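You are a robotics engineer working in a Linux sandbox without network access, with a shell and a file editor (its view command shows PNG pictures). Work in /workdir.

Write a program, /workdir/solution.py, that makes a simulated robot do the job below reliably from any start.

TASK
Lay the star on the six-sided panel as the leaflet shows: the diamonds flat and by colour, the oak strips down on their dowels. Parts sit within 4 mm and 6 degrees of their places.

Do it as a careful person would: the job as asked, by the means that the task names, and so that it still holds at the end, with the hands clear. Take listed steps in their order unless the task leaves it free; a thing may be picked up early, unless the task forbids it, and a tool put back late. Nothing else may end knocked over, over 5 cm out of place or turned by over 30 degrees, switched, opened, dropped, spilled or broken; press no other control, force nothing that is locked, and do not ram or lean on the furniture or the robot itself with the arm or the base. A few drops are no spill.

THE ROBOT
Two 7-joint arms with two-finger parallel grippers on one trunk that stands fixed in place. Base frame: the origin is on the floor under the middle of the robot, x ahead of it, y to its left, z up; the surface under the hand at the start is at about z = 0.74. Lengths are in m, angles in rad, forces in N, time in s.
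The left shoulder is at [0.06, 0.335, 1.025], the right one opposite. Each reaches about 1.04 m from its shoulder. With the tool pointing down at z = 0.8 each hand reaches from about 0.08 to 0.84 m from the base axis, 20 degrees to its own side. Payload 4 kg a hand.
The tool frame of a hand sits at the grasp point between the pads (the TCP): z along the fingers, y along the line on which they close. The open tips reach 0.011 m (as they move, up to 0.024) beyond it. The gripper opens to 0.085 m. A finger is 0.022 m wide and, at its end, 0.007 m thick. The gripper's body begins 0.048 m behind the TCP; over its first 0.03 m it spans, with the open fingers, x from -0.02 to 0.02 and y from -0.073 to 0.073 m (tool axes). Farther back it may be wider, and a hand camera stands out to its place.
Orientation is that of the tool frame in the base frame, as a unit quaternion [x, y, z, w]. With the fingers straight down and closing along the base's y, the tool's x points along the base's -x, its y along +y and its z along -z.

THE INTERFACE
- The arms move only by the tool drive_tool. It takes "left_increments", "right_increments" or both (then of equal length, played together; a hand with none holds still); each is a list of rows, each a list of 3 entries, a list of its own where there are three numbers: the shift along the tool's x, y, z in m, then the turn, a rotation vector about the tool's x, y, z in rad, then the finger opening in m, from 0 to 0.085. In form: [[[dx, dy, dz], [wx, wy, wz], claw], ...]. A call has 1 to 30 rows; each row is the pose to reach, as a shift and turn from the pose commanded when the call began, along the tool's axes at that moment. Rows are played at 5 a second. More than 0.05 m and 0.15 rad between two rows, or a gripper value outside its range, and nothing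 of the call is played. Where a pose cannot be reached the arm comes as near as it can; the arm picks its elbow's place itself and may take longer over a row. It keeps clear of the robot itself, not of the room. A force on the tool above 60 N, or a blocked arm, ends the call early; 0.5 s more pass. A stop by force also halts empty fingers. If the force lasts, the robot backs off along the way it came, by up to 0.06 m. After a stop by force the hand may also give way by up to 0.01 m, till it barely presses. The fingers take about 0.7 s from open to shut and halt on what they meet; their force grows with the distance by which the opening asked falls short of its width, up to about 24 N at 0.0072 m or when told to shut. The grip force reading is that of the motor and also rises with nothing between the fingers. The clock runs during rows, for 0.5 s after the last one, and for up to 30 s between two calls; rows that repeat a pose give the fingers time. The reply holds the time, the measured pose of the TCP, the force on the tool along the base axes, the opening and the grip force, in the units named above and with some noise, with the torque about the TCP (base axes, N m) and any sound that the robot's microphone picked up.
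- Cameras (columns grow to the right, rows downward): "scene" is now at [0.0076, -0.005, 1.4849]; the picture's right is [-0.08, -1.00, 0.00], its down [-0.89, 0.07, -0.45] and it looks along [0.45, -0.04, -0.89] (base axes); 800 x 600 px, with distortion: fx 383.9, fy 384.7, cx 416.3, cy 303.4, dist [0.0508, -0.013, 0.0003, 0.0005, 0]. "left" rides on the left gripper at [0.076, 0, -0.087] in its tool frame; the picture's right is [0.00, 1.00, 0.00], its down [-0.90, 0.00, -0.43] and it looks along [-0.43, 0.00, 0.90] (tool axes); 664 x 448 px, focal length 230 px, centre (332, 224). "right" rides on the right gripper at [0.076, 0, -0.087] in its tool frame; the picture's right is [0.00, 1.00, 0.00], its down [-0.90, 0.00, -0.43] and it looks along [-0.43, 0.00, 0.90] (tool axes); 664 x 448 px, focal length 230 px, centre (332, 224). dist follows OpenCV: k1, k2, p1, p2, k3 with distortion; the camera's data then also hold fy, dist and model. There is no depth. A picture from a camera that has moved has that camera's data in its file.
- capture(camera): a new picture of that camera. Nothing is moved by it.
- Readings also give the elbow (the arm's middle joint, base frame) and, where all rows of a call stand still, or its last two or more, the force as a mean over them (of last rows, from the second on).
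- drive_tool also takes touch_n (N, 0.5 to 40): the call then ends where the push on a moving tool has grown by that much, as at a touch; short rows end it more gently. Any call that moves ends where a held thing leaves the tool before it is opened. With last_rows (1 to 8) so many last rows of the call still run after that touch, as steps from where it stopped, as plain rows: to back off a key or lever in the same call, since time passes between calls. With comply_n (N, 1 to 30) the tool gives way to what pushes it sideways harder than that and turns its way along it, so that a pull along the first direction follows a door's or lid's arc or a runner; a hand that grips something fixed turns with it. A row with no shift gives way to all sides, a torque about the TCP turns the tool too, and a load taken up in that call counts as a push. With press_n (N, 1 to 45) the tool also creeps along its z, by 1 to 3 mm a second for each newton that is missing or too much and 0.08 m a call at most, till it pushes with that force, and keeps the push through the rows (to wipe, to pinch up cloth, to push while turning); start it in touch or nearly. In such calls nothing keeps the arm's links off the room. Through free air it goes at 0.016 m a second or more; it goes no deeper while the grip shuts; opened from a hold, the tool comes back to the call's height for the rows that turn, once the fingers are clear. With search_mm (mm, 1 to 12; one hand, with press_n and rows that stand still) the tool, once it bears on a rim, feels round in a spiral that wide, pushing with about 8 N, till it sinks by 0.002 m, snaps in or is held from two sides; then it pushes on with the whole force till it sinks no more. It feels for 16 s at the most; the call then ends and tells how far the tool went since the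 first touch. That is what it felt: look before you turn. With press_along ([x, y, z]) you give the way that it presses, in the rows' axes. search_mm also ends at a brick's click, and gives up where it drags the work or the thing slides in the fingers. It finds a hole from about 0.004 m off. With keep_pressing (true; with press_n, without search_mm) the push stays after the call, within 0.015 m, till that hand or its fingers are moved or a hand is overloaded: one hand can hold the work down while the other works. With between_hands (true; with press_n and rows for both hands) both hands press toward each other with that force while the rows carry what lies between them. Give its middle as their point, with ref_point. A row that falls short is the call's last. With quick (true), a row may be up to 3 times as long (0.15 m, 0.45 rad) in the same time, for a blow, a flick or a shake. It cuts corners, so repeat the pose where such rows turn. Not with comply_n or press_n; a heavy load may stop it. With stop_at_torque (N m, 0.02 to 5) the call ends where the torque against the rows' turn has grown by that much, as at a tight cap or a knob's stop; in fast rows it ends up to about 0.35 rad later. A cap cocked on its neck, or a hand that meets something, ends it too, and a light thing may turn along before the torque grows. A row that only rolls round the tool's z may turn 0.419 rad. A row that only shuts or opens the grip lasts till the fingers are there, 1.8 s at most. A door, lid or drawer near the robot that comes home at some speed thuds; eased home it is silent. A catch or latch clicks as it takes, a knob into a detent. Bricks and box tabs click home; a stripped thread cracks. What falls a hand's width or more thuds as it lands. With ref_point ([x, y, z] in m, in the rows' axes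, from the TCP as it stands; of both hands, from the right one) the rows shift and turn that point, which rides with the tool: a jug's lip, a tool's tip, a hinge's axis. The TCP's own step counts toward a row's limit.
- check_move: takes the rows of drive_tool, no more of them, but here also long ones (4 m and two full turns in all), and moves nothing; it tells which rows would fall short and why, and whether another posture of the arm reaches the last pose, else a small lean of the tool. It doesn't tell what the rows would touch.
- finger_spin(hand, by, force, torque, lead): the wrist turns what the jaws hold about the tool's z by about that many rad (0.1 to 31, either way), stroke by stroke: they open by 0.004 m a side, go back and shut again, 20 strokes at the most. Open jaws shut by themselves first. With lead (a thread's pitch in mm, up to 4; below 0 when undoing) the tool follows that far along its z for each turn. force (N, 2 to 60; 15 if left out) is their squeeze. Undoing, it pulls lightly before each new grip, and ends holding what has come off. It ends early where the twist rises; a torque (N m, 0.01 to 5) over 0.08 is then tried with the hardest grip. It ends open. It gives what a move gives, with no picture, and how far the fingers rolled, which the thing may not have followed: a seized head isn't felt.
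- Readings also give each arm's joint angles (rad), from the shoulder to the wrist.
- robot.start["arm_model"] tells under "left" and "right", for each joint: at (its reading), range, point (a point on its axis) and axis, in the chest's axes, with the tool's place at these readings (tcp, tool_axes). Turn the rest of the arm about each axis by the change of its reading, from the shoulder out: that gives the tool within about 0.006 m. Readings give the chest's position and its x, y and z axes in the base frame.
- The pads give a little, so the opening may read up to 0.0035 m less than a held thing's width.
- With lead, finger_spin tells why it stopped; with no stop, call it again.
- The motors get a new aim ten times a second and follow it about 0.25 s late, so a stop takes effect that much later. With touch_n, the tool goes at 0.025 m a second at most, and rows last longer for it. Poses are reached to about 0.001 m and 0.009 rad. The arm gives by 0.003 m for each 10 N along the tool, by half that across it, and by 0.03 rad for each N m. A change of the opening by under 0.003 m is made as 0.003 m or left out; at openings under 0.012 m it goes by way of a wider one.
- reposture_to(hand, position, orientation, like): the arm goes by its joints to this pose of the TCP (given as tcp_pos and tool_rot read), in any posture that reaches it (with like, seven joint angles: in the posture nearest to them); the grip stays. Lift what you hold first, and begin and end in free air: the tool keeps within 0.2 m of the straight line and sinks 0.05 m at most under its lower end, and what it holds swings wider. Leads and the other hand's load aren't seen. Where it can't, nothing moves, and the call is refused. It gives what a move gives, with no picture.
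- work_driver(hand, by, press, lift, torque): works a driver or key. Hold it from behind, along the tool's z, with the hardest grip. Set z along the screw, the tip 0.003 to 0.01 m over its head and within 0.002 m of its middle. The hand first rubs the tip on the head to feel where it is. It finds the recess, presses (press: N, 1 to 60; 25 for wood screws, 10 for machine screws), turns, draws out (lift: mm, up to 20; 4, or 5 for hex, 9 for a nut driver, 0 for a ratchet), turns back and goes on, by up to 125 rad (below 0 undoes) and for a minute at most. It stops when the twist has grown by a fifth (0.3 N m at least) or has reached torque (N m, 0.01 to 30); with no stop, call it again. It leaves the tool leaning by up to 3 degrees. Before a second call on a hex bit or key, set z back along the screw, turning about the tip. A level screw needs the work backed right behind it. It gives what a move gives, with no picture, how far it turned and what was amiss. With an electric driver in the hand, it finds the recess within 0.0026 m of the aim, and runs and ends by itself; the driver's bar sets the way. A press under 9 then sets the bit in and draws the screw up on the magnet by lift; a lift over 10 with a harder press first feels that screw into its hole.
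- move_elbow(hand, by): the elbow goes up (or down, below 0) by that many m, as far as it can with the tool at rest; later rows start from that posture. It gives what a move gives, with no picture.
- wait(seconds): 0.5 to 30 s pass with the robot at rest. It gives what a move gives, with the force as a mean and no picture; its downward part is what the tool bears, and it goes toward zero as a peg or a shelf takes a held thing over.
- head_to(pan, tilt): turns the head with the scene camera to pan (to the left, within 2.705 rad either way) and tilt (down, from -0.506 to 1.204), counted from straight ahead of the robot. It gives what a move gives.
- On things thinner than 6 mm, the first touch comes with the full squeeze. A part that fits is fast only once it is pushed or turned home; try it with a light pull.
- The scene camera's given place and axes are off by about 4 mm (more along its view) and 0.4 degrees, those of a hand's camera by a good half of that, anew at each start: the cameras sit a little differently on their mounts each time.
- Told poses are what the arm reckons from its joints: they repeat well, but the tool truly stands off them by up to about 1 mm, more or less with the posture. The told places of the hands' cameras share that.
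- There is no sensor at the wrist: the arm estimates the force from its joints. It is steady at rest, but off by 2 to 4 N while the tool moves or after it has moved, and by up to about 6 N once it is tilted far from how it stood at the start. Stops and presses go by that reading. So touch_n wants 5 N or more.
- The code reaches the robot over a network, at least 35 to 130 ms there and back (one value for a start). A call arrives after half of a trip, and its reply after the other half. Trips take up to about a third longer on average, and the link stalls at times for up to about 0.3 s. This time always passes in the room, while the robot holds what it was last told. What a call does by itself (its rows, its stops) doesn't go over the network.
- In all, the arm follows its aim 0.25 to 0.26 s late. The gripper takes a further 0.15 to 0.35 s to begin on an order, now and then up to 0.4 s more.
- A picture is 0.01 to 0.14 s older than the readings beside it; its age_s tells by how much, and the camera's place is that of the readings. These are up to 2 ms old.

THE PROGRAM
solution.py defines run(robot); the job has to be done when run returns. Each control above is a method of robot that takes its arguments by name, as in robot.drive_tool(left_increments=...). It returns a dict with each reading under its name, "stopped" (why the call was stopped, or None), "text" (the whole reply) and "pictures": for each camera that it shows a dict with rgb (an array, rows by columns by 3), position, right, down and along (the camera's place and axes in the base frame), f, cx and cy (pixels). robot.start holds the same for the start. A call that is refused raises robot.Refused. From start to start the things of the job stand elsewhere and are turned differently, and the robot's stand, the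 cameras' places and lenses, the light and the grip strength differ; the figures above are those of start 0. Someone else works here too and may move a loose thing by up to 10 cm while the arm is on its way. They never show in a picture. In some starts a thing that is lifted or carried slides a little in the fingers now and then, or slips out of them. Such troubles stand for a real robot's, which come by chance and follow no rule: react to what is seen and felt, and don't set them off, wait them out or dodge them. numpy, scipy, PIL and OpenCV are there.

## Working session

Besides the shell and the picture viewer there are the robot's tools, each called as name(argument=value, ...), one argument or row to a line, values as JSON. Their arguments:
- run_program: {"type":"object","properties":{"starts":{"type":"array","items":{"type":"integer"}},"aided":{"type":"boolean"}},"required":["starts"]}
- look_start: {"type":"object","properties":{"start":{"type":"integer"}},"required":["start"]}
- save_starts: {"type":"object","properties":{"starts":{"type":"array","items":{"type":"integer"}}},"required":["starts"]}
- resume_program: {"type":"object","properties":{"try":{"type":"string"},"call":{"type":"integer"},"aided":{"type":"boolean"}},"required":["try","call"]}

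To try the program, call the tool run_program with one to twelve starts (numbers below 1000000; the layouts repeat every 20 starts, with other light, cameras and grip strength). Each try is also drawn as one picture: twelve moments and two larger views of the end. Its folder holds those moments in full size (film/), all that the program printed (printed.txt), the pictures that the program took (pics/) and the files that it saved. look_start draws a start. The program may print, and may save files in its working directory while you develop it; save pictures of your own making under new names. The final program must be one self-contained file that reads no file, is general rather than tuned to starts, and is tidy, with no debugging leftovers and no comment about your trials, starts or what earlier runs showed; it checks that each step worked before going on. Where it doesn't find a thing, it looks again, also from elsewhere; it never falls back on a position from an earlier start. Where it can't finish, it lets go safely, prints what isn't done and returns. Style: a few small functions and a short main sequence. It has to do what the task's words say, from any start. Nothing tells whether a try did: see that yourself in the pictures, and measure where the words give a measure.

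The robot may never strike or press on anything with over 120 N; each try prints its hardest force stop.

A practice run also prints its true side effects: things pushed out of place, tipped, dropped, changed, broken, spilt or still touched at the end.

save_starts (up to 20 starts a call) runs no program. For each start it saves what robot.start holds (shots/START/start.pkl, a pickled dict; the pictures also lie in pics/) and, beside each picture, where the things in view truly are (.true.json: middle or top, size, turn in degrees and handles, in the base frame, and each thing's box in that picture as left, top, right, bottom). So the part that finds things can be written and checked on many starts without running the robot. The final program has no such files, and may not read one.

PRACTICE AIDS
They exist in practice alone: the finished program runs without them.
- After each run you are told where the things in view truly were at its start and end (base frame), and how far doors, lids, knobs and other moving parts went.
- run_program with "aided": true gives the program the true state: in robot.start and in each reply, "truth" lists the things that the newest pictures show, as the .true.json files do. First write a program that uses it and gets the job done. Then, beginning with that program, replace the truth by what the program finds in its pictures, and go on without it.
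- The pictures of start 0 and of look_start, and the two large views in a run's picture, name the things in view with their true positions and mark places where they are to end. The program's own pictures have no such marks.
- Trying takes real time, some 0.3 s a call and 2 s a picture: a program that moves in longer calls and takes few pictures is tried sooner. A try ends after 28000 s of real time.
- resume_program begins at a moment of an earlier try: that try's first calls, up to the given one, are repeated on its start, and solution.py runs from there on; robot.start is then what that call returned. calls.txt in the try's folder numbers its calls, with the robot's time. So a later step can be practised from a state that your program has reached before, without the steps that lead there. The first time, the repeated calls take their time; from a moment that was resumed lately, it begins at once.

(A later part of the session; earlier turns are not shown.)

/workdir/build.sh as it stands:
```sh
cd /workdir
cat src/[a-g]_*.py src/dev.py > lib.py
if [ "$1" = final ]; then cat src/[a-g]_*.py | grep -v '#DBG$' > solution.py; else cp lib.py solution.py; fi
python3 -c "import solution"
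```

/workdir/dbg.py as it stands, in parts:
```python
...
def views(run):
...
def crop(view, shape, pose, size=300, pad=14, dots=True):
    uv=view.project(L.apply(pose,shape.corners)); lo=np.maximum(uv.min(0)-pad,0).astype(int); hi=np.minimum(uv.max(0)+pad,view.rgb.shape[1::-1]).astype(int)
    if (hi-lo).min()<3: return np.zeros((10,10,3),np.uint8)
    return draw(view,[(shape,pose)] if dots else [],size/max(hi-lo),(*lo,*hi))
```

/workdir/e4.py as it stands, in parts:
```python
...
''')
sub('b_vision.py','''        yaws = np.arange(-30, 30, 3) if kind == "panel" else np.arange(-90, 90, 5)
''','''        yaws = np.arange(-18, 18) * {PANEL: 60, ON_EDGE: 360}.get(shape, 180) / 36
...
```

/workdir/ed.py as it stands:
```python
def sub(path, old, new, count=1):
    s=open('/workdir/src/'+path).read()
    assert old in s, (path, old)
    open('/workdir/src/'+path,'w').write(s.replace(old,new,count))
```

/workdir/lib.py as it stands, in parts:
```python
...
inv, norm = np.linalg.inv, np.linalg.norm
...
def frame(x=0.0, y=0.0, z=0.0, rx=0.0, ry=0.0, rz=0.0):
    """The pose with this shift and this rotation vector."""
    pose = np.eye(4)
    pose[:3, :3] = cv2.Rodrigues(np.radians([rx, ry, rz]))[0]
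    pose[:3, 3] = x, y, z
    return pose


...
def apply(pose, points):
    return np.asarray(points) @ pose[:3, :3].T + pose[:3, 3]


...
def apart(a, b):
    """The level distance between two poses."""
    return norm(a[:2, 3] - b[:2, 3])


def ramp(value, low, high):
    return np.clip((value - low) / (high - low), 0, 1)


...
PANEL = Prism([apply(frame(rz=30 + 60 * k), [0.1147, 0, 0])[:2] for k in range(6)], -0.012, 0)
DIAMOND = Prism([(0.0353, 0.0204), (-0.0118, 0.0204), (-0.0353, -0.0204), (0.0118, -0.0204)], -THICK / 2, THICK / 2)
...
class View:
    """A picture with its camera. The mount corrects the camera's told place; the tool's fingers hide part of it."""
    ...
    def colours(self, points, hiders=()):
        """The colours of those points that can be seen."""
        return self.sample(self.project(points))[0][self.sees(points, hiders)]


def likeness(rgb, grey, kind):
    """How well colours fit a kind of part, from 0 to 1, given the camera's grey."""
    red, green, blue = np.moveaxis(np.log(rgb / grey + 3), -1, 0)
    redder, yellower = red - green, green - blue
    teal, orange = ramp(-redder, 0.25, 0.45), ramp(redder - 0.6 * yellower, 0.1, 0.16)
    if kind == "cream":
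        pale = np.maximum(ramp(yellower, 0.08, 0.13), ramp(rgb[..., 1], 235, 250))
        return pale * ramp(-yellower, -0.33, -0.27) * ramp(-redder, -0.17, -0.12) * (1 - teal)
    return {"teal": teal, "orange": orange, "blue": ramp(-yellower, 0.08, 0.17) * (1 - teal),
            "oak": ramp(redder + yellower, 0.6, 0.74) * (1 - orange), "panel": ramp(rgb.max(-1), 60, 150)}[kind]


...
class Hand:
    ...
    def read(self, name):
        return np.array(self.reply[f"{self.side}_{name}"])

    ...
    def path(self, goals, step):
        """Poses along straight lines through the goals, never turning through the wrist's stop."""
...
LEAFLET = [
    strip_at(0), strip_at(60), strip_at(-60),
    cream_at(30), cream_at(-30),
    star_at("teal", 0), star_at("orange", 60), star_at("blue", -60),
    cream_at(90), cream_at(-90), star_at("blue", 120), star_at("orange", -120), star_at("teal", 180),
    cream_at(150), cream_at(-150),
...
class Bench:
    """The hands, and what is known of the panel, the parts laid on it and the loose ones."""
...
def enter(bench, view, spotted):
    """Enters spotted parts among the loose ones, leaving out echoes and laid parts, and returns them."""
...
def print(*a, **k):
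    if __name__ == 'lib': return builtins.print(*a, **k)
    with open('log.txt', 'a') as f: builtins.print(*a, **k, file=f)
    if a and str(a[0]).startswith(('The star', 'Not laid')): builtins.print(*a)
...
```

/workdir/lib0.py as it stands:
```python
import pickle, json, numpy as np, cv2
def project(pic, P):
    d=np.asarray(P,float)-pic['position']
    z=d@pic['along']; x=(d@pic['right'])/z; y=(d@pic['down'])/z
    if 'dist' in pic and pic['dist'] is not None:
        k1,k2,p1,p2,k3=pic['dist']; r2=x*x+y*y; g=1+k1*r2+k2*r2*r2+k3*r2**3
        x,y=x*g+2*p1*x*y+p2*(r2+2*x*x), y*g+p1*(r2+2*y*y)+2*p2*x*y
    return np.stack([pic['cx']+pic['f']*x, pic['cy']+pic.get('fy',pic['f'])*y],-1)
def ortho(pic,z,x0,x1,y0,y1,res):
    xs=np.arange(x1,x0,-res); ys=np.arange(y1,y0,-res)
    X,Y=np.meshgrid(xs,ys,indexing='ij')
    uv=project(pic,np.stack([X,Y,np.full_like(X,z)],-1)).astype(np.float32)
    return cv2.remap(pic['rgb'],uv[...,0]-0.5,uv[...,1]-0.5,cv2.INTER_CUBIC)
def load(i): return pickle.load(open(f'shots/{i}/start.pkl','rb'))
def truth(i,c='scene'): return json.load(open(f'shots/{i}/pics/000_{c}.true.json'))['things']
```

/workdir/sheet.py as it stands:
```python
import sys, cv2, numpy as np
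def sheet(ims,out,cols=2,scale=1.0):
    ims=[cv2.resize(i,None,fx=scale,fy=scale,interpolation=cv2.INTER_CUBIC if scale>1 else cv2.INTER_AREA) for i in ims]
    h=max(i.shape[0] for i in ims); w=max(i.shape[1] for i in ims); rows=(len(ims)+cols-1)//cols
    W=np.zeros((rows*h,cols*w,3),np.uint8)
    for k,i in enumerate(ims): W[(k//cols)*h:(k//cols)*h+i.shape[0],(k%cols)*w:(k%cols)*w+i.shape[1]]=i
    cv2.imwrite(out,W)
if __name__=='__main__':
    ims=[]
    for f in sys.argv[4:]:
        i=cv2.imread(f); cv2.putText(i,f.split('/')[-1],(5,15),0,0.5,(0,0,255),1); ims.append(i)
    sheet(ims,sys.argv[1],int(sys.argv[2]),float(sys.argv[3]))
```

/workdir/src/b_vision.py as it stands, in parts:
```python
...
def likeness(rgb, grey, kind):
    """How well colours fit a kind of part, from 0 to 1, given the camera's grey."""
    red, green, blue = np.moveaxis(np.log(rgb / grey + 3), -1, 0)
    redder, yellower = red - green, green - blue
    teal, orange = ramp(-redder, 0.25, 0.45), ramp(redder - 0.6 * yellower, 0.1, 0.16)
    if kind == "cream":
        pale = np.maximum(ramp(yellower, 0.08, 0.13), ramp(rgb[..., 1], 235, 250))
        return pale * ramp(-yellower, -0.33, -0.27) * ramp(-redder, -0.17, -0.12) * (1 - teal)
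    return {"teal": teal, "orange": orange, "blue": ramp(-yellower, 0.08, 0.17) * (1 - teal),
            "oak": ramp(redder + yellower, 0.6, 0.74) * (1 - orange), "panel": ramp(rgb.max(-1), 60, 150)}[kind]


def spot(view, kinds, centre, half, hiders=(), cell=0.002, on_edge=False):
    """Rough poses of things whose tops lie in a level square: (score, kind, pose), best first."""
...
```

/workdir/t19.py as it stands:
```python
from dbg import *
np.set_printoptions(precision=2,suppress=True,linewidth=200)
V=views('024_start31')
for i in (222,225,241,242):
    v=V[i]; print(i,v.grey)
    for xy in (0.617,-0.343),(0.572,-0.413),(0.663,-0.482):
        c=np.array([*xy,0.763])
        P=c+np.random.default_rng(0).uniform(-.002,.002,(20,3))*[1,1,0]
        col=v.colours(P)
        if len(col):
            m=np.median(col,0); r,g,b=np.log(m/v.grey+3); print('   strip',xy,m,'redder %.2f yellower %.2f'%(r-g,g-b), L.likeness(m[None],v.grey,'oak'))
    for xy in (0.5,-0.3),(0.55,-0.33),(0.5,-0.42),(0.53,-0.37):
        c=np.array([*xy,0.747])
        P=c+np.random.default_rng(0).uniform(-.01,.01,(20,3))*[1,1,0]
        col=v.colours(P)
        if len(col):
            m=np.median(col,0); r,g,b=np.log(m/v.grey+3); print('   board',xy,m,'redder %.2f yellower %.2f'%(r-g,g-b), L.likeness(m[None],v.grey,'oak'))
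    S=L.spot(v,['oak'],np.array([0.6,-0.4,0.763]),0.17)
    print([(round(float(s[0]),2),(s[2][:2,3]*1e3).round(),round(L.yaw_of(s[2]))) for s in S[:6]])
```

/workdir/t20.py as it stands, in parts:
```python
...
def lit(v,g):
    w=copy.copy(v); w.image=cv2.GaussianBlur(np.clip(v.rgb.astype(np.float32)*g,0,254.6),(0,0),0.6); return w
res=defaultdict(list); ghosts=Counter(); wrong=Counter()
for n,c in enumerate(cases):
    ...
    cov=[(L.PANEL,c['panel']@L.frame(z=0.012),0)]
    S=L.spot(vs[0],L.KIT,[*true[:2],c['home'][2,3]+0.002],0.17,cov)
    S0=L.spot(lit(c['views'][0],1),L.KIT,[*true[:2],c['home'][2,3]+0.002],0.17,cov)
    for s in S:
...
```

View /workdir/pics/s.png

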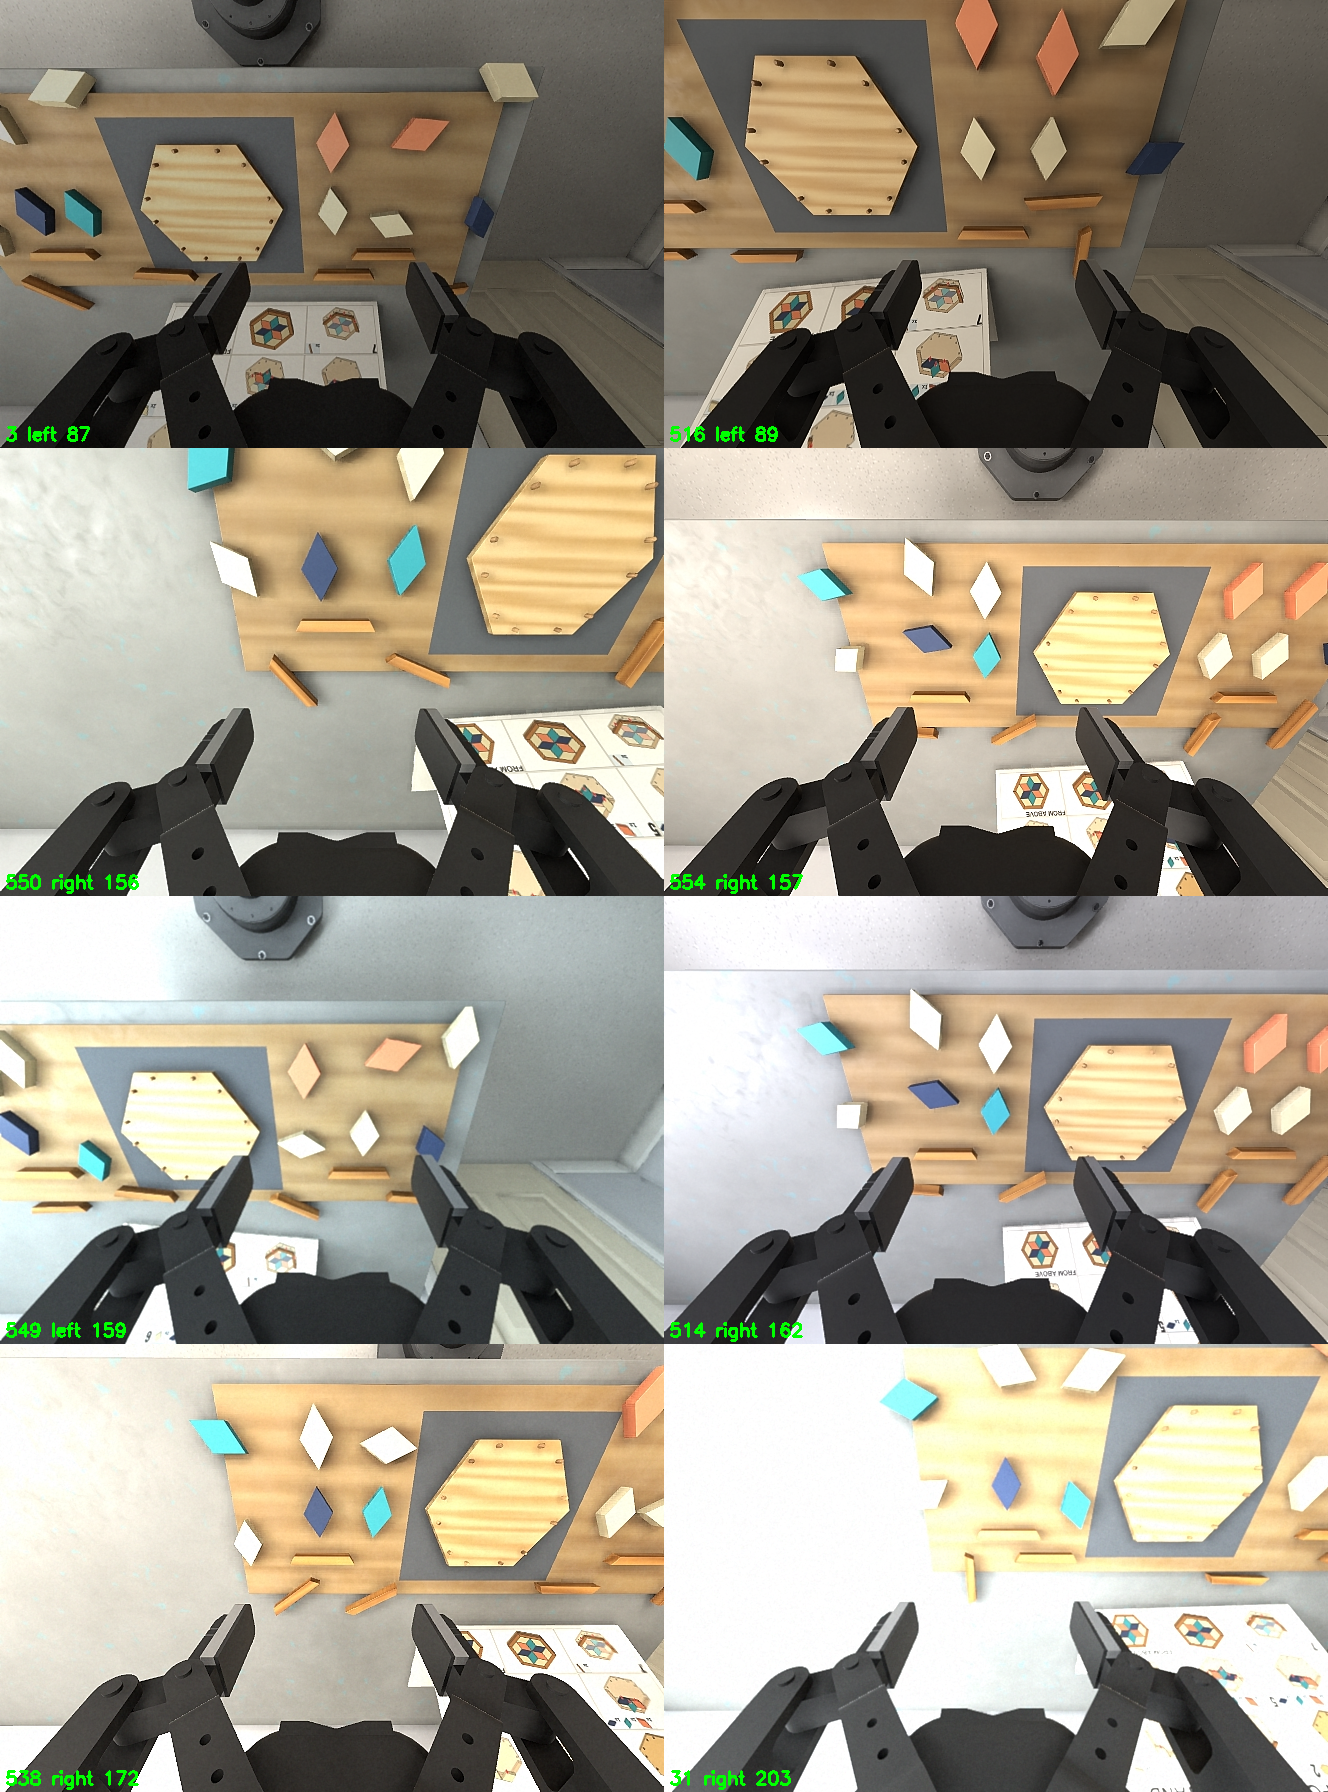

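```bash
cd /workdir && cat shots/549/pics/000_left.true.json | head -c 1500; echo; cat t2.py | head -40
```

```text
{"time_s": 0.0, "things": [{"name": "oak edge strip", "centre": [0.722, -0.101, 0.757], "size": [0.114, 0.016, 0.016], "yaw": -98.0, "tilt": 0, "foot_top_z": [0.749, 0.765], "box": [114, 289, 179, 307]}, {"name": "oak edge strip", "centre": [0.758, 0.188, 0.756], "size": [0.114, 0.016, 0.016], "yaw": -126.0, "tilt": 11, "foot_top_z": [0.74, 0.771], "box": [269, 297, 319, 325]}, {"name": "oak edge strip", "centre": [0.766, -0.298, 0.748], "size": [0.114, 0.016, 0.016], "yaw": -87.0, "tilt": 0, "foot_top_z": [0.74, 0.756], "box": [32, 305, 93, 318]}, {"name": "oak edge strip", "centre": [0.733, 0.42, 0.757], "size": [0.114, 0.016, 0.016], "yaw": -95.0, "tilt": 0, "foot_top_z": [0.749, 0.765], "box": [385, 294, 418, 308]}, {"name": "oak edge strip", "centre": [0.672, -0.263, 0.757], "size": [0.114, 0.016, 0.016], "yaw": -90.0, "tilt": 0, "foot_top_z": [0.749, 0.765], "box": [15, 271, 86, 283]}, {"name": "oak edge strip", "centre": [0.672, 0.307, 0.757], "size": [0.114, 0.016, 0.016], "yaw": -90.0, "tilt": 0, "foot_top_z": [0.749, 0.765], "box": [328, 271, 390, 283]}, {"name": "teal diamond", "centre": [0.646, -0.166, 0.757], "size": [0.082, 0.047, 0.016], "yaw": 2.0, "tilt": 0, "foot_top_z": [0.749, 0.765], "box": [78, 244, 112, 286]}, {"name": "orange diamond", "centre": [0.461, 0.344, 0.757], "size": [0.082, 0.047, 0.016], "yaw": -70.0, "tilt": 0, "foot_top_z": [0.749, 0.765], "box": [364, 142, 421, 175]}, {"name": "blue diamond", "centre": [0.615, 0.427, 0.757], "size": [0.08
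from lib0 import *
import collections
D=collections.defaultdict(list)
def col(p,P):
    u,v=(project(p,np.array(P))-.5).round().astype(int)
    h,w=p['rgb'].shape[:2]
    if not(3<u<w-3 and 3<v<(h-3 if h>500 else 250)): return None
    return np.median(p['rgb'][v-1:v+2,u-1:u+2].reshape(-1,3),0)
for i in range(20):
    s=load(i); T=truth(i)
    C=np.array([t['centre'] for t in T if t['yaw']==-90 and 'oak' in t['name']]); k=C[:,0].argmin(); 
    ym=np.mean([t['centre'][1] for t in T]); px=C[k,0]-0.088; py=C[k,1]+(-.285 if C[k,1]>ym else .285)
    for c,p in s['pictures'].items():
        ms=[col(p,[px+a,py+b,.749]) for a in(-.11,-.1,.1) for b in(-.115,.115)]; ms=[m for m in ms if m is not None]
        mat=np.median(ms,0)
        if i<20 and c!='left': print(i,c,round(px,3),round(py,3),mat,end=' | ')
        for t in T:
            q=col(p,np.array(t['centre'])+[0,0,.008])
            if q is not None and q.max()>45: D[t['name']].append(np.r_[q,mat])
        for a in np.linspace(-.06,.06,7):
            q=col(p,[px+a,py,.761]); 
            if q is not None: D['panel'].append(np.r_[q,mat])
            q=col(p,[px-.147,py+a,.749]); 
            if q is not None: D['board'].append(np.r_[q,mat])
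            q=col(p,[px+a,py-.52,.74]); 
            if q is not None: D['table'].append(np.r_[q,mat])
    print()
im=np.full((800,1600,3),255,np.uint8)
cols={'panel':(255,0,255),'board':(0,0,0),'table':(128,128,128),'oak edge strip':(0,70,140),'teal diamond':(180,180,0),'blue diamond':(255,0,0),'orange diamond':(0,120,255),'cream diamond':(0,200,0)}
for n,v in D.items():
    v=np.array(v); 
    for j,L in enumerate([np.log(v[:,:3]+1),np.log(v[:,:3]+1)-np.log(v[:,3:]+1)]):
        a,b=L[:,0]-L[:,1],L[:,1]-L[:,2]
        for x,y in zip(a,b): cv2.circle(im,(int(800*j+400+x*400),int(550-y*500)),2,cols[n],-1)
        print(n,j,np.percentile(a,[3,50,97]).round(2),np.percentile(b,[3,50,97]).round(2),np.percentile(L[:,1],[3,50,97]).round(2))
cv2.imwrite('pics/a.png',im)
```

```bash
cd /workdir && cat > t22.py <<'E'
from dbg import *
import json, collections
np.set_printoptions(precision=2,suppress=True,linewidth=200)
D=collections.defaultdict(list); ALL=[]
for d in sorted(glob.glob('shots/*'),key=lambda d:int(d.split('/')[1])):
    s=pickle.load(open(d+'/start.pkl','rb')); T=json.load(open(d+'/pics/000_scene.true.json'))['things']
    C=np.array([t['centre'] for t in T if t.get('yaw')==-90 and 'oak' in t['name']]); k=C[:,0].argmin()
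    ym=np.mean([t['centre'][1] for t in T]); px=C[k,0]-0.088; py=C[k,1]+(-.285 if C[k,1]>ym else .285)
    for side in 'left','right':
        tool=L.frame(*s[side+'_tcp_pos']); tool[:3,:3]=L.Rotation.from_quat(s[side+'_tool_rot']).as_matrix()
        v=L.View(s['pictures'][side],tool=tool,width=0.085)
        P=L.frame(px,py,0.761); mat=v.colours(L.apply(P,L.PANEL.rim*[1.17,1.17,1]),[(L.PANEL,P,0.004)])
        if len(mat)<10: continue
        g=np.median(mat,0); v.grey=(g/g[1]).astype(np.float32)
        def add(name,c):
            col=v.colours(np.array(c)+np.random.default_rng(0).uniform(-.002,.002,(9,3))*[1,1,0])
            if len(col)>6: D[name].append((*np.median(col,0),*g,int(d[6:]),side=='left'))
        for t in T:
            if t.get('tilt',0)<3 and t['name'].split()[0] in L.KIT: add(t['name'].split()[0],np.array(t['centre'])+[0,0,.008])
        for a in np.linspace(-.06,.06,4):
            add('panel',[px+a,py,.761]); add('board',[px-.147,py+a,.749]); add('board',[px+a,py-.143,.749])
pickle.dump({k:np.array(v) for k,v in D.items()},open('cols2.pkl','wb'))
E
python3 t22.py; cat > t23.py <<'E'
from dbg import *
np.set_printoptions(precision=2,suppress=True,linewidth=200)
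D=pickle.load(open('cols2.pkl','rb'))
im=np.full((900,1500,3),255,np.uint8)
cols={'panel':(255,0,255),'board':(0,0,0),'oak':(0,70,140),'teal':(180,180,0),'blue':(255,0,0),'orange':(0,120,255),'cream':(0,200,0)}
for k,v in D.items():
    rgb=v[:,:3]; grey=v[:,3:6]/v[:,4:5]; r,g,b=np.log(rgb/grey+3).T
    print(k,len(v),'redder',np.percentile(r-g,[0,2,50,98]),'yellower',np.percentile(g-b,[0,2,50,98]),'G/mat',np.percentile(rgb[:,1]/v[:,4],[0,2,50,98,100]),'clipR',(rgb[:,0]>250).mean().round(2),{q:round(float((L.likeness(rgb,grey,q)>0.5).mean()),3) for q in L.KIT})
    if k in L.KIT:
        for x,l in zip(v,L.likeness(rgb,grey,k)):
            if l<0.5 and k!='oak': print('    ',x.round(),round(l,2))
    for x,y,c in zip(r-g,g-b,rgb): cv2.circle(im,(int(300+x*1500),int(850-y*1000)),4 if c[0]>250 else 2,cols[k],1 if c[0]>250 else -1)
for x in np.arange(-.2,.8,.1): cv2.putText(im,f'{x:.1f}',(int(290+x*1500),890),0,.5,(0,0,0)); cv2.putText(im,f'{x:.1f}',(0,int(850-x*1000)),0,.5,(0,0,0))
cv2.imwrite('pics/a.png',im)
E
python3 t23.py
```

```text
oak 698 redder [0.05 0.19 0.34 0.41] yellower [0.1  0.35 0.52 0.63] G/mat [0.54 1.13 1.44 1.91 2.06] clipR 0.06 {'oak': 0.933, 'cream': 0.001, 'teal': 0.0, 'orange': 0.0, 'blue': 0.0}
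teal 221 redder [-0.88 -0.84 -0.74 -0.56] yellower [-0.06 -0.05 -0.03 -0.02] G/mat [1.61 1.76 1.92 2.2  2.28] clipR 0.0 {'oak': 0.0, 'cream': 0.0, 'teal': 1.0, 'orange': 0.0, 'blue': 0.0}
orange 236 redder [0.22 0.26 0.47 0.52] yellower [0.21 0.25 0.34 0.37] G/mat [1.25 1.31 1.51 1.68 1.81] clipR 0.25 {'oak': 0.0, 'cream': 0.0, 'teal': 0.0, 'orange': 0.966, 'blue': 0.0}
     [254. 184. 132. 113. 110. 108. 538.   1.] 0.1
     [254. 199. 148. 113. 110. 108. 538.   1.] 0.0
     [254. 200. 141. 122. 121. 118. 538.   0.] 0.0
     [254. 228. 179. 134. 150. 161. 549.   1.] 0.0
     [254. 175. 117. 130. 122. 115. 554.   1.] 0.01
     [255. 188. 129. 130. 122. 115. 554.   1.] 0.0
     [254. 186. 128. 129. 127. 124. 554.   0.] 0.0
     [255. 196. 138. 129. 127. 124. 554.   0.] 0.0
blue 209 redder [-0.21 -0.18 -0.13 -0.07] yellower [-0.34 -0.33 -0.28 -0.2 ] G/mat [0.59 0.62 0.94 1.22 1.35] clipR 0.0 {'oak': 0.0, 'cream': 0.0, 'teal': 0.0, 'orange': 0.0, 'blue': 1.0}
cream 471 redder [-0.06 -0.04  0.05  0.09] yellower [-0.06 -0.01  0.17  0.22] G/mat [1.61 1.9  2.37 2.75 2.82] clipR 0.39 {'oak': 0.0, 'cream': 0.985, 'teal': 0.0, 'orange': 0.0, 'blue': 0.0}
     [243. 241. 223.  95.  95.  97.   8.   1.] 0.43
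     [220. 221. 196.  87.  89.  88. 505.   1.] 0.39
     [229. 228. 217.  99.  98. 102. 509.   1.] 0.08
     [219. 216. 199.  93.  89.  85. 517.   1.] 0.0
     [234. 227. 235.  90.  90. 102. 527.   1.] 0.27
     [248. 233. 202. 103.  95.  87. 528.   1.] 0.0
     [232. 230. 225. 108. 109. 108. 545.   1.] 0.0
panel 631 redder [-0.03  0.05  0.19  0.24] yellower [0.08 0.26 0.35 0.43] G/mat [1.29 1.75 1.95 2.22 2.27] clipR 0.22 {'oak': 0.017, 'cream': 0.109, 'teal': 0.0, 'orange': 0.0, 'blue': 0.0}
board 1236 redder [-0.84  0.    0.2   0.24] yellower [-0.04  0.04  0.32  0.38] G/mat [0.49 1.04 1.47 1.71 2.68] clipR 0.01 {'oak': 0.0, 'cream': 0.075, 'teal': 0.01, 'orange': 0.0, 'blue': 0.0}
```

View /workdir/pics/a.png

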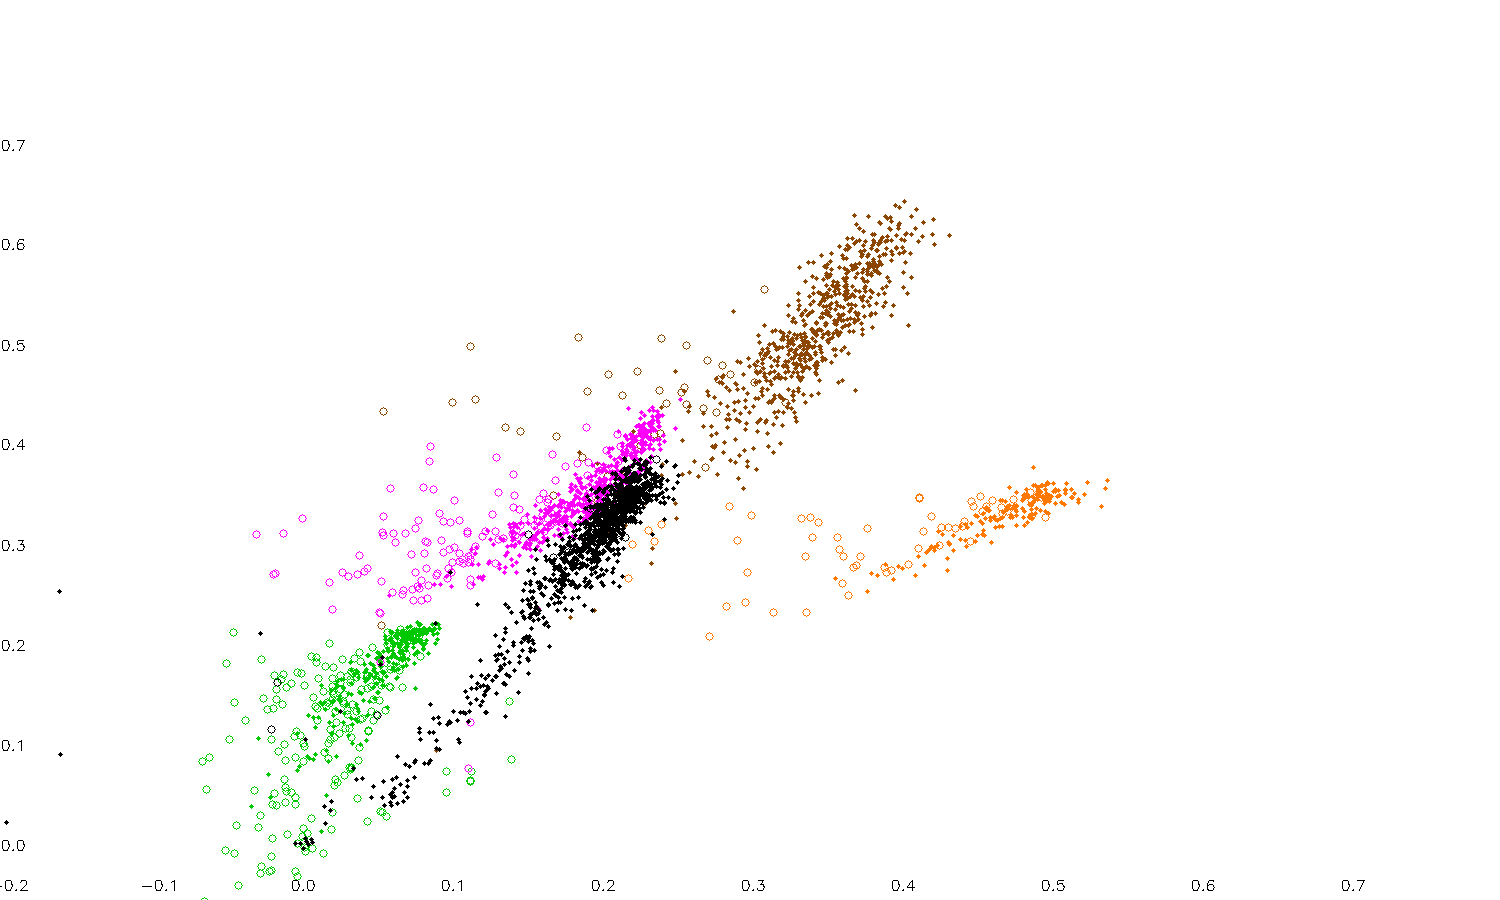

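```bash
cd /workdir && cp -r src old/src_024 && python3 - <<'E'
from ed import sub
sub('b_vision.py','''    teal, orange = ramp(-redder, 0.25, 0.45), ramp(redder - 0.6 * yellower, 0.1, 0.16)
    if kind == "cream":
        pale = np.maximum(ramp(yellower, 0.08, 0.13), ramp(rgb[..., 1], 235, 250))
        return pale * ramp(-yellower, -0.33, -0.27) * ramp(-redder, -0.17, -0.12) * (1 - teal)
    return {"teal": teal, "orange": orange, "blue": ramp(-yellower, 0.08, 0.17) * (1 - teal),
            "oak": ramp(redder + yellower, 0.6, 0.74) * (1 - orange), "panel": ramp(rgb.max(-1), 60, 150)}[kind]
''','''    burnt = ramp(rgb[..., 0], 245, 252)    # where red is at the end of its range, things are redder than they look
    teal = ramp(-redder, 0.25, 0.45)
    orange = ramp(redder - 0.6 * yellower + 0.13 * burnt * (redder > 0.17) * (yellower < 0.39), 0.1, 0.16)
    if kind == "cream":
        pale = np.maximum(ramp(yellower, 0.08, 0.13), ramp(rgb[..., 1], 235, 250))
        return pale * ramp(-yellower - 0.06 * burnt, -0.33, -0.27) * ramp(-redder, -0.17, -0.12) * (1 - teal)
    if kind == "oak":
        return ramp(np.maximum(redder, 0.7 * yellower * burnt) + yellower, 0.6, 0.74) * (1 - orange)
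    return {"teal": teal, "orange": orange, "blue": ramp(-yellower, 0.08, 0.17) * (1 - teal),
            "panel": ramp(rgb.max(-1), 60, 150)}[kind]
''')
E
sh build.sh; python3 t23.py; python3 t19.py | grep -v "^   "
python3 - <<'E'
import re
s=open('/workdir/t20.py').read()
s=s.replace("S=L.spot(vs[0],L.KIT,[*true[:2],c['home'][2,3]+0.002],0.17,cov)","S=L.spot(vs[0],['oak','orange','cream'],[*true[:2],c['home'][2,3]+0.002],0.12,cov)")
s=s.replace("S0=L.spot(lit(c['views'][0],1),L.KIT,[*true[:2],c['home'][2,3]+0.002],0.17,cov)","S0=BASE.get(n) or BASE.setdefault(n,L.spot(lit(c['views'][0],1),L.KIT,[*true[:2],c['home'][2,3]+0.002],0.12,cov))")
s=s.replace("res=defaultdict","BASE=pickle.load(open('base.pkl','rb')) if os.path.exists('base.pkl') else {}\nres=defaultdict")
s+="pickle.dump(BASE,open('base.pkl','wb'))\n"
open('/workdir/t20.py','w').write(s)
E
export OMP_NUM_THREADS=1 OPENBLAS_NUM_THREADS=1; time python3 t20.py 1.0 oak,cream,orange
```

```text
oak 698 redder [0.05 0.19 0.34 0.41] yellower [0.1  0.35 0.52 0.63] G/mat [0.54 1.13 1.44 1.91 2.06] clipR 0.06 {'oak': 0.95, 'cream': 0.001, 'teal': 0.0, 'orange': 0.001, 'blue': 0.0}
teal 221 redder [-0.88 -0.84 -0.74 -0.56] yellower [-0.06 -0.05 -0.03 -0.02] G/mat [1.61 1.76 1.92 2.2  2.28] clipR 0.0 {'oak': 0.0, 'cream': 0.0, 'teal': 1.0, 'orange': 0.0, 'blue': 0.0}
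orange 236 redder [0.22 0.26 0.47 0.52] yellower [0.21 0.25 0.34 0.37] G/mat [1.25 1.31 1.51 1.68 1.81] clipR 0.25 {'oak': 0.0, 'cream': 0.0, 'teal': 0.0, 'orange': 1.0, 'blue': 0.0}
blue 209 redder [-0.21 -0.18 -0.13 -0.07] yellower [-0.34 -0.33 -0.28 -0.2 ] G/mat [0.59 0.62 0.94 1.22 1.35] clipR 0.0 {'oak': 0.0, 'cream': 0.0, 'teal': 0.0, 'orange': 0.0, 'blue': 1.0}
cream 471 redder [-0.06 -0.04  0.05  0.09] yellower [-0.06 -0.01  0.17  0.22] G/mat [1.61 1.9  2.37 2.75 2.82] clipR 0.39 {'oak': 0.0, 'cream': 0.985, 'teal': 0.0, 'orange': 0.0, 'blue': 0.0}
     [243. 241. 223.  95.  95.  97.   8.   1.] 0.43
     [220. 221. 196.  87.  89.  88. 505.   1.] 0.39
     [229. 228. 217.  99.  98. 102. 509.   1.] 0.08
     [219. 216. 199.  93.  89.  85. 517.   1.] 0.0
     [234. 227. 235.  90.  90. 102. 527.   1.] 0.27
     [248. 233. 202. 103.  95.  87. 528.   1.] 0.0
     [232. 230. 225. 108. 109. 108. 545.   1.] 0.0
panel 631 redder [-0.03  0.05  0.19  0.24] yellower [0.08 0.26 0.35 0.43] G/mat [1.29 1.75 1.95 2.22 2.27] clipR 0.22 {'oak': 0.024, 'cream': 0.036, 'teal': 0.0, 'orange': 0.0, 'blue': 0.0}
board 1236 redder [-0.84  0.    0.2   0.24] yellower [-0.04  0.04  0.32  0.38] G/mat [0.49 1.04 1.47 1.71 2.68] clipR 0.01 {'oak': 0.0, 'cream': 0.075, 'teal': 0.01, 'orange': 0.004, 'blue': 0.0}
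222 [0.95 1.   1.04]
[(0.52, array([ 572., -412.]), -90), (0.44, array([ 656., -482.]), 5), (0.43, array([ 618., -344.]), -90)]
225 [0.95 1.   1.04]
[(0.5, array([ 618., -342.]), -90)]
241 [0.95 1.   1.04]
[(0.48, array([ 618., -344.]), -90), (0.38, array([ 656., -482.]), 5), (0.21, array([ 556., -410.]), -90)]
242 [0.95 1.   1.04]
[(0.38, array([ 618., -342.]), -90)]
1.0 oak 65 scores [0.27, 0.35, 0.39, 0.48, 0.59] lost 0 badmeas 0
1.0 cream 58 scores [0.29, 0.55, 0.57, 0.61, 0.66] lost 0 badmeas 0
1.0 orange 18 scores [0.6, 0.61, 0.63, 0.65, 0.68] lost 0 badmeas 0
ghosts {}
real	2m26.309s
user	2m23.647s
sys	0m0.425s
```

```bash
cd /workdir && export OMP_NUM_THREADS=1 OPENBLAS_NUM_THREADS=1; (python3 t20.py 1.35 oak,cream,orange m > o0.txt & python3 t20.py 1.6 oak,cream,orange m > o1.txt; wait; cat o0.txt o1.txt)
```

```text
15 020_start1 102 oak 0.46 (array([ 761.1,  454.8,  755.3,  -13.1,    8.3, -112.3]), 0) [ 760.1  452.4  755.9  -13.5    8.1 -112.4]
41 020_start12 129 oak 0.51 (array([ 709.4, -145.4,  752.7,  -17.1,   13.8,  -99.3]), 0) [ 708.  -148.3  743.9    5.9  -15.1  -93.3]
43 020_start12 139 oak 0.53 (array([ 723.3, -147.9,  747.3,    1.4,   -2.9,  -97.8]), 90) [ 723.4 -147.9  747.     1.8   -2.9  -97.8]
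44 020_start12 143 oak 0.52 (array([ 723.5, -148. ,  746.9,    1.4,   -2.9,  -97.7]), 90) [ 723.5 -148.   746.7    1.4   -2.7  -97.8]
48 020_start14 24 oak 0.51 (array([ 757.3, -333.1,  754.7,  -20.4,   17.5,  -97.3]), 0) [ 761.4 -333.4  733.2   23.2    4.   -90.8]
68 020_start14 136 oak 0.33 (array([ 755.2, -119.8,  755.5,   14.3,    5.8,  130.5]), 0) [ 730.4 -119.9  776.1   30.3   -4.   -50.5]
70 020_start14 146 oak 0.52 (array([ 758.3, -333.2,  753.3,  -20.7,   17.3,  -97. ]), 0) [ 764.  -333.4  738.5   16.6   -1.8  -95.9]
95 020_start17 138 oak 0.54 (array([722.5,  67.9, 748.4,  -1.3,  -1.8,  92.7]), -90) [722.5  67.9 748.3  -1.3  -1.9  92.7]
96 020_start17 142 oak 0.56 (array([722.5,  68. , 748.2,  -1.4,  -1.4,  92.6]), -90) [722.5  68.1 748.1  -1.1  -1.6  92.7]
136 020_start5 106 oak 0.55 (array([669.6, 291.7, 747.5,  -1.6,  -1.8,  97.5]), -90) [669.6 291.7 747.5  -1.6  -1.7  97.4]
139 020_start5 122 oak 0.58 (array([669.6, 291.9, 747.6,  -1. ,  -1.3,  97.4]), -90) [669.6 291.9 747.6  -1.   -1.2  97.4]
1.35 oak 65 scores [0.21, 0.33, 0.37, 0.47, 0.58] lost 1 badmeas 11
1.35 cream 58 scores [0.5, 0.53, 0.54, 0.59, 0.64] lost 0 badmeas 0
1.35 orange 18 scores [0.0, 0.0, 0.12, 0.42, 0.62] lost 3 badmeas 0
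ghosts {('cream', '-'): 6}
15 020_start1 102 oak 0.45 (array([ 761.1,  454.7,  755.8,  -12.8,    8. , -112.3]), 0) [ 760.1  452.4  755.9  -13.5    8.1 -112.4]
41 020_start12 129 oak 0.5 (array([ 709.4, -145.3,  752.9,  -17.1,   13.7,  -99.3]), 0) [ 708.  -148.3  743.9    5.9  -15.1  -93.3]
43 020_start12 139 oak 0.52 (array([ 723.6, -147.8,  746.6,    2.9,   -2.8,  -97.5]), 90) [ 723.4 -147.9  747.     1.8   -2.9  -97.8]
44 020_start12 143 oak 0.51 (array([ 723.8, -148. ,  746.2,    2.7,   -2.8,  -97.4]), 90) [ 723.5 -148.   746.7    1.4   -2.7  -97.8]
48 020_start14 24 oak 0.51 (array([ 757.3, -333.1,  754.7,  -20.3,   17.4,  -97.3]), 0) [ 761.4 -333.4  733.2   23.2    4.   -90.8]
68 020_start14 136 oak 0.33 (array([ 755.3, -119.8,  755.2,   14.5,    6.6,  130.5]), 0) [ 730.4 -119.9  776.1   30.3   -4.   -50.5]
70 020_start14 146 oak 0.52 (array([ 758.3, -333.2,  753.3,  -20.7,   17.3,  -97. ]), 0) [ 764.  -333.4  738.5   16.6   -1.8  -95.9]
95 020_start17 138 oak 0.55 (array([722.6,  68.1, 748. ,  -0.6,  -2.6,  93. ]), -90) [722.5  67.9 748.3  -1.3  -1.9  92.7]
96 020_start17 142 oak 0.55 (array([722.4,  67.9, 748.4,  -1.9,  -0.8,  92.4]), -90) [722.5  68.1 748.1  -1.1  -1.6  92.7]
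136 020_start5 106 oak 0.54 (array([669.6, 291.6, 747.7,  -1.5,  -1.8,  97.5]), -90) [669.6 291.7 747.5  -1.6  -1.7  97.4]
139 020_start5 122 oak 0.57 (array([669.6, 291.7, 747.7,  -1. ,  -1.3,  97.5]), -90) [669.6 291.9 747.6  -1.   -1.2  97.4]
1.6 oak 65 scores [0.15, 0.21, 0.32, 0.42, 0.54] lost 5 badmeas 11
1.6 cream 58 scores [0.35, 0.45, 0.48, 0.57, 0.61] lost 0 badmeas 0
1.6 orange 18 scores [0.0, 0.0, 0.0, 0.0, 0.0] lost 13 badmeas 0
ghosts {('cream', 'orange'): 2, ('cream', '-'): 11}
```

```bash
cd /workdir && cat > t24.py <<'E'
from dbg import *
import builtins
np.set_printoptions(precision=2,suppress=True,linewidth=200)
cases=pickle.load(open('gain.pkl','rb')); ims=[]
F=lambda v:L.frame(v[0]/1e3,v[1]/1e3,v[2]/1e3,*v[3:])
for c in cases:
    if c['kind']!='orange' or L.norm(np.array(c['old'][:2])/1e3-c['panel'][:2,3])<0.13: continue
    v=c['views'][0]; v.image=v.rgb.astype(np.float32); P=F(c['old'])
    top=np.median(v.colours(L.apply(P,L.DIAMOND.rim*[.5,.5,1])),0); around=np.median(v.colours(L.apply(P,L.DIAMOND.rim*[2,2,-1]),[(L.DIAMOND,P,.002)]),0)
    builtins.print(c['run'],v.side,top,around,v.grey)
    if len(ims)<18:
        raw=v.rgb
        for g in 1,1.35,1.6:
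            v.rgb=np.clip(raw*float(g),0,255).astype(np.uint8); ims.append(crop(v,L.DIAMOND,P,200,30,False))
        v.rgb=raw
sheet(ims,'pics/s.png',6)
D=pickle.load(open('cols2.pkl','rb'))['orange']; D=D[D[:,7]==1]
builtins.print(np.sort([D[D[:,6]==s][:,1].max()/ (D[D[:,6]==s][0,4]/D[D[:,6]==s][0,3]) for s in set(D[:,6])]).round())
E
python3 t24.py
```

```text
020_start1 left [252.92 163.06 123.68] [166.65 142.83 111.2 ] [0.95 1.   1.05]
020_start1 left [254.74 171.96 132.64] [171.53 143.2  106.91] [0.95 1.   1.05]
020_start12 left [209.11 126.25  87.25] [123.7  100.96  73.13] [1. 1. 1.]
020_start12 left [234.46 145.16 102.2 ] [142.48 123.02  90.85] [1. 1. 1.]
020_start14 left [205.5  124.72  87.  ] [128.06 100.69  69.77] [1.01 1.   0.99]
020_start14 left [251.88 155.93 110.59] [166.56 134.18  94.29] [1.01 1.   0.99]
020_start17 left [247.25 146.93 102.  ] [149.27 111.95  78.23] [1.04 1.   0.98]
020_start17 left [238.85 141.62  98.97] [147.45 115.65  79.93] [1.04 1.   0.98]
020_start17 left [254.94 153.89 105.23] [163.28 124.18  84.58] [1.04 1.   0.98]
020_start3 left [194.09 122.18  87.13] [136.82 112.26  78.98] [0.98 1.   1.  ]
020_start3 left [207.61 138.62 103.84] [138.81 114.83  80.12] [0.98 1.   1.  ]
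020_start5 left [198.93 116.08  79.92] [124.97  96.46  66.38] [1.01 1.   0.98]
020_start5 left [210.   123.22  84.72] [126.01  97.96  67.78] [1.01 1.   0.98]
020_start6 left [221.12 134.94  92.87] [141.34 112.87  79.01] [1.01 1.   0.97]
020_start6 left [243.53 146.99  99.48] [156.18 121.83  82.27] [1.01 1.   0.97]
020_start7 left [237.92 147.82 102.19] [153.27 130.5   96.35] [0.98 1.   0.99]
020_start7 left [220.01 140.86 100.57] [93.26 92.69 83.61] [0.98 1.   0.99]
020_start7 left [225.16 140.54  97.67] [150.12 119.88  81.63] [0.98 1.   0.99]
[119. 123. 126. 127. 127. 131. 131. 131. 132. 133. 133. 134. 135. 136. 138. 139. 139. 141. 141. 142. 142. 143. 143. 145. 147. 147. 147. 147. 149. 149. 152. 152. 152. 153. 153. 154. 155. 155. 156.
 156. 156. 157. 157. 157. 157. 158. 158. 158. 159. 159. 160. 162. 162. 163. 163. 164. 164. 165. 165. 167. 167. 167. 168. 168. 171. 172. 174. 175. 175. 176. 179. 180. 182. 188. 189. 191. 193. 200.
 203. 204.]
```

View /workdir/pics/s.png

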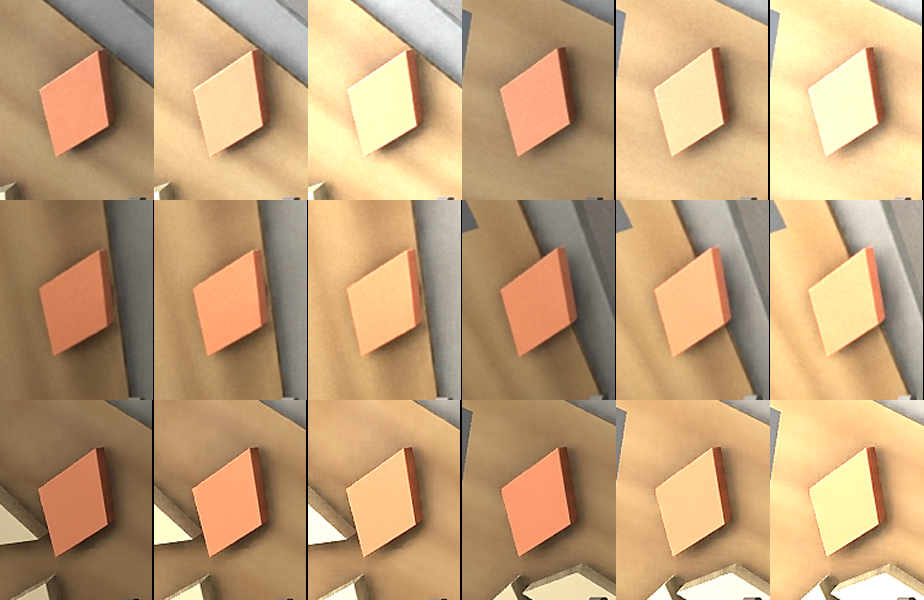

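```bash
cd /workdir && cat > t25.py <<'E'
"""ghosts on the panel in review views"""
from dbg import *
import sys, copy, io, contextlib, builtins
from collections import Counter
np.set_printoptions(precision=0,suppress=True,linewidth=200)
base=L.likeness
def liberal(rgb,grey,kind):
    red, green, blue = np.moveaxis(np.log(rgb / grey + 3), -1, 0)
    return np.maximum(base(rgb,grey,kind),0.5*L.ramp(rgb[...,0],245,252)*L.ramp(green-blue,0.22,0.26)*(kind in('oak','orange')))
class R: start={}
for spec in sys.argv[1:]:
    run,g=spec.split(':'); g=float(g)
    V=views(run); B=pickle.load(open(f'runs/{run}/bench.pkl','rb')); seen=set(); out={'base':[],'lib':[]}; clip=[]
    for st in B:
        if len(st['laid']) in seen or (run=='024_start31' and st['side']=='left'): continue
        seen.add(len(st['laid'])); v=copy.copy(V[st['view']-1]); v.image=cv2.GaussianBlur(np.clip(v.rgb*np.float32(g),0,254.6),(0,0),0.6)
        clip.append((v.colours(L.apply(st['panel'],L.PANEL.rim*.9))[:,0]>248).mean())
        for name,f in ('base',base),('lib',liberal):
            L.likeness=f
            bench=L.Bench(R()); bench.home,bench.panel=st['home'],st['panel']; bench.laid=[L.LEAFLET[i] for i in st['laid']]
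            raised=[it for rise in (0.014,0.023,0.032) for it in L.spot(v,['oak','orange'],bench.panel[:3,3]+[0,0,rise],0.15) if L.apart(it[2],bench.panel)<0.13]
            with contextlib.redirect_stdout(io.StringIO()): fresh=L.enter(bench,v,raised)
            out[name]+=[f"{len(st['laid'])}{p.kind[:2]}{[s[0] for s in raised if s[2] is p.pose][0]:.2f}" for p in fresh]
    builtins.print(spec,len(seen),'clip',round(np.mean(clip),2),'\n  base',*out['base'],'\n  lib',*out['lib'],flush=True)
E
export OMP_NUM_THREADS=1 OPENBLAS_NUM_THREADS=1; (python3 t25.py 024_start31:1 020_start3:1.35 020_start7:1 > o0.txt & python3 t25.py 020_start1:1 020_start6:1.25 020_start17:1.35 > o1.txt; wait; cat o0.txt o1.txt)
```

```text
024_start31:1 10 clip 0.75 
  base 3oa0.46 3oa0.35 
  lib 3oa0.47 3oa0.37
020_start3:1.35 18 clip 0.55 
  base 
  lib
020_start7:1 18 clip 0.04 
  base 
  lib
020_start1:1 18 clip 0.25 
  base 
  lib
020_start6:1.25 18 clip 0.61 
  base 3oa0.36 
  lib 11oa0.27
020_start17:1.35 18 clip 0.54 
  base 
  lib 2oa0.32 2oa0.29 2oa0.28 6oa0.30 6oa0.28 7oa0.28 7oa0.28 8oa0.29 9oa0.31 9oa0.29 12oa0.28
```

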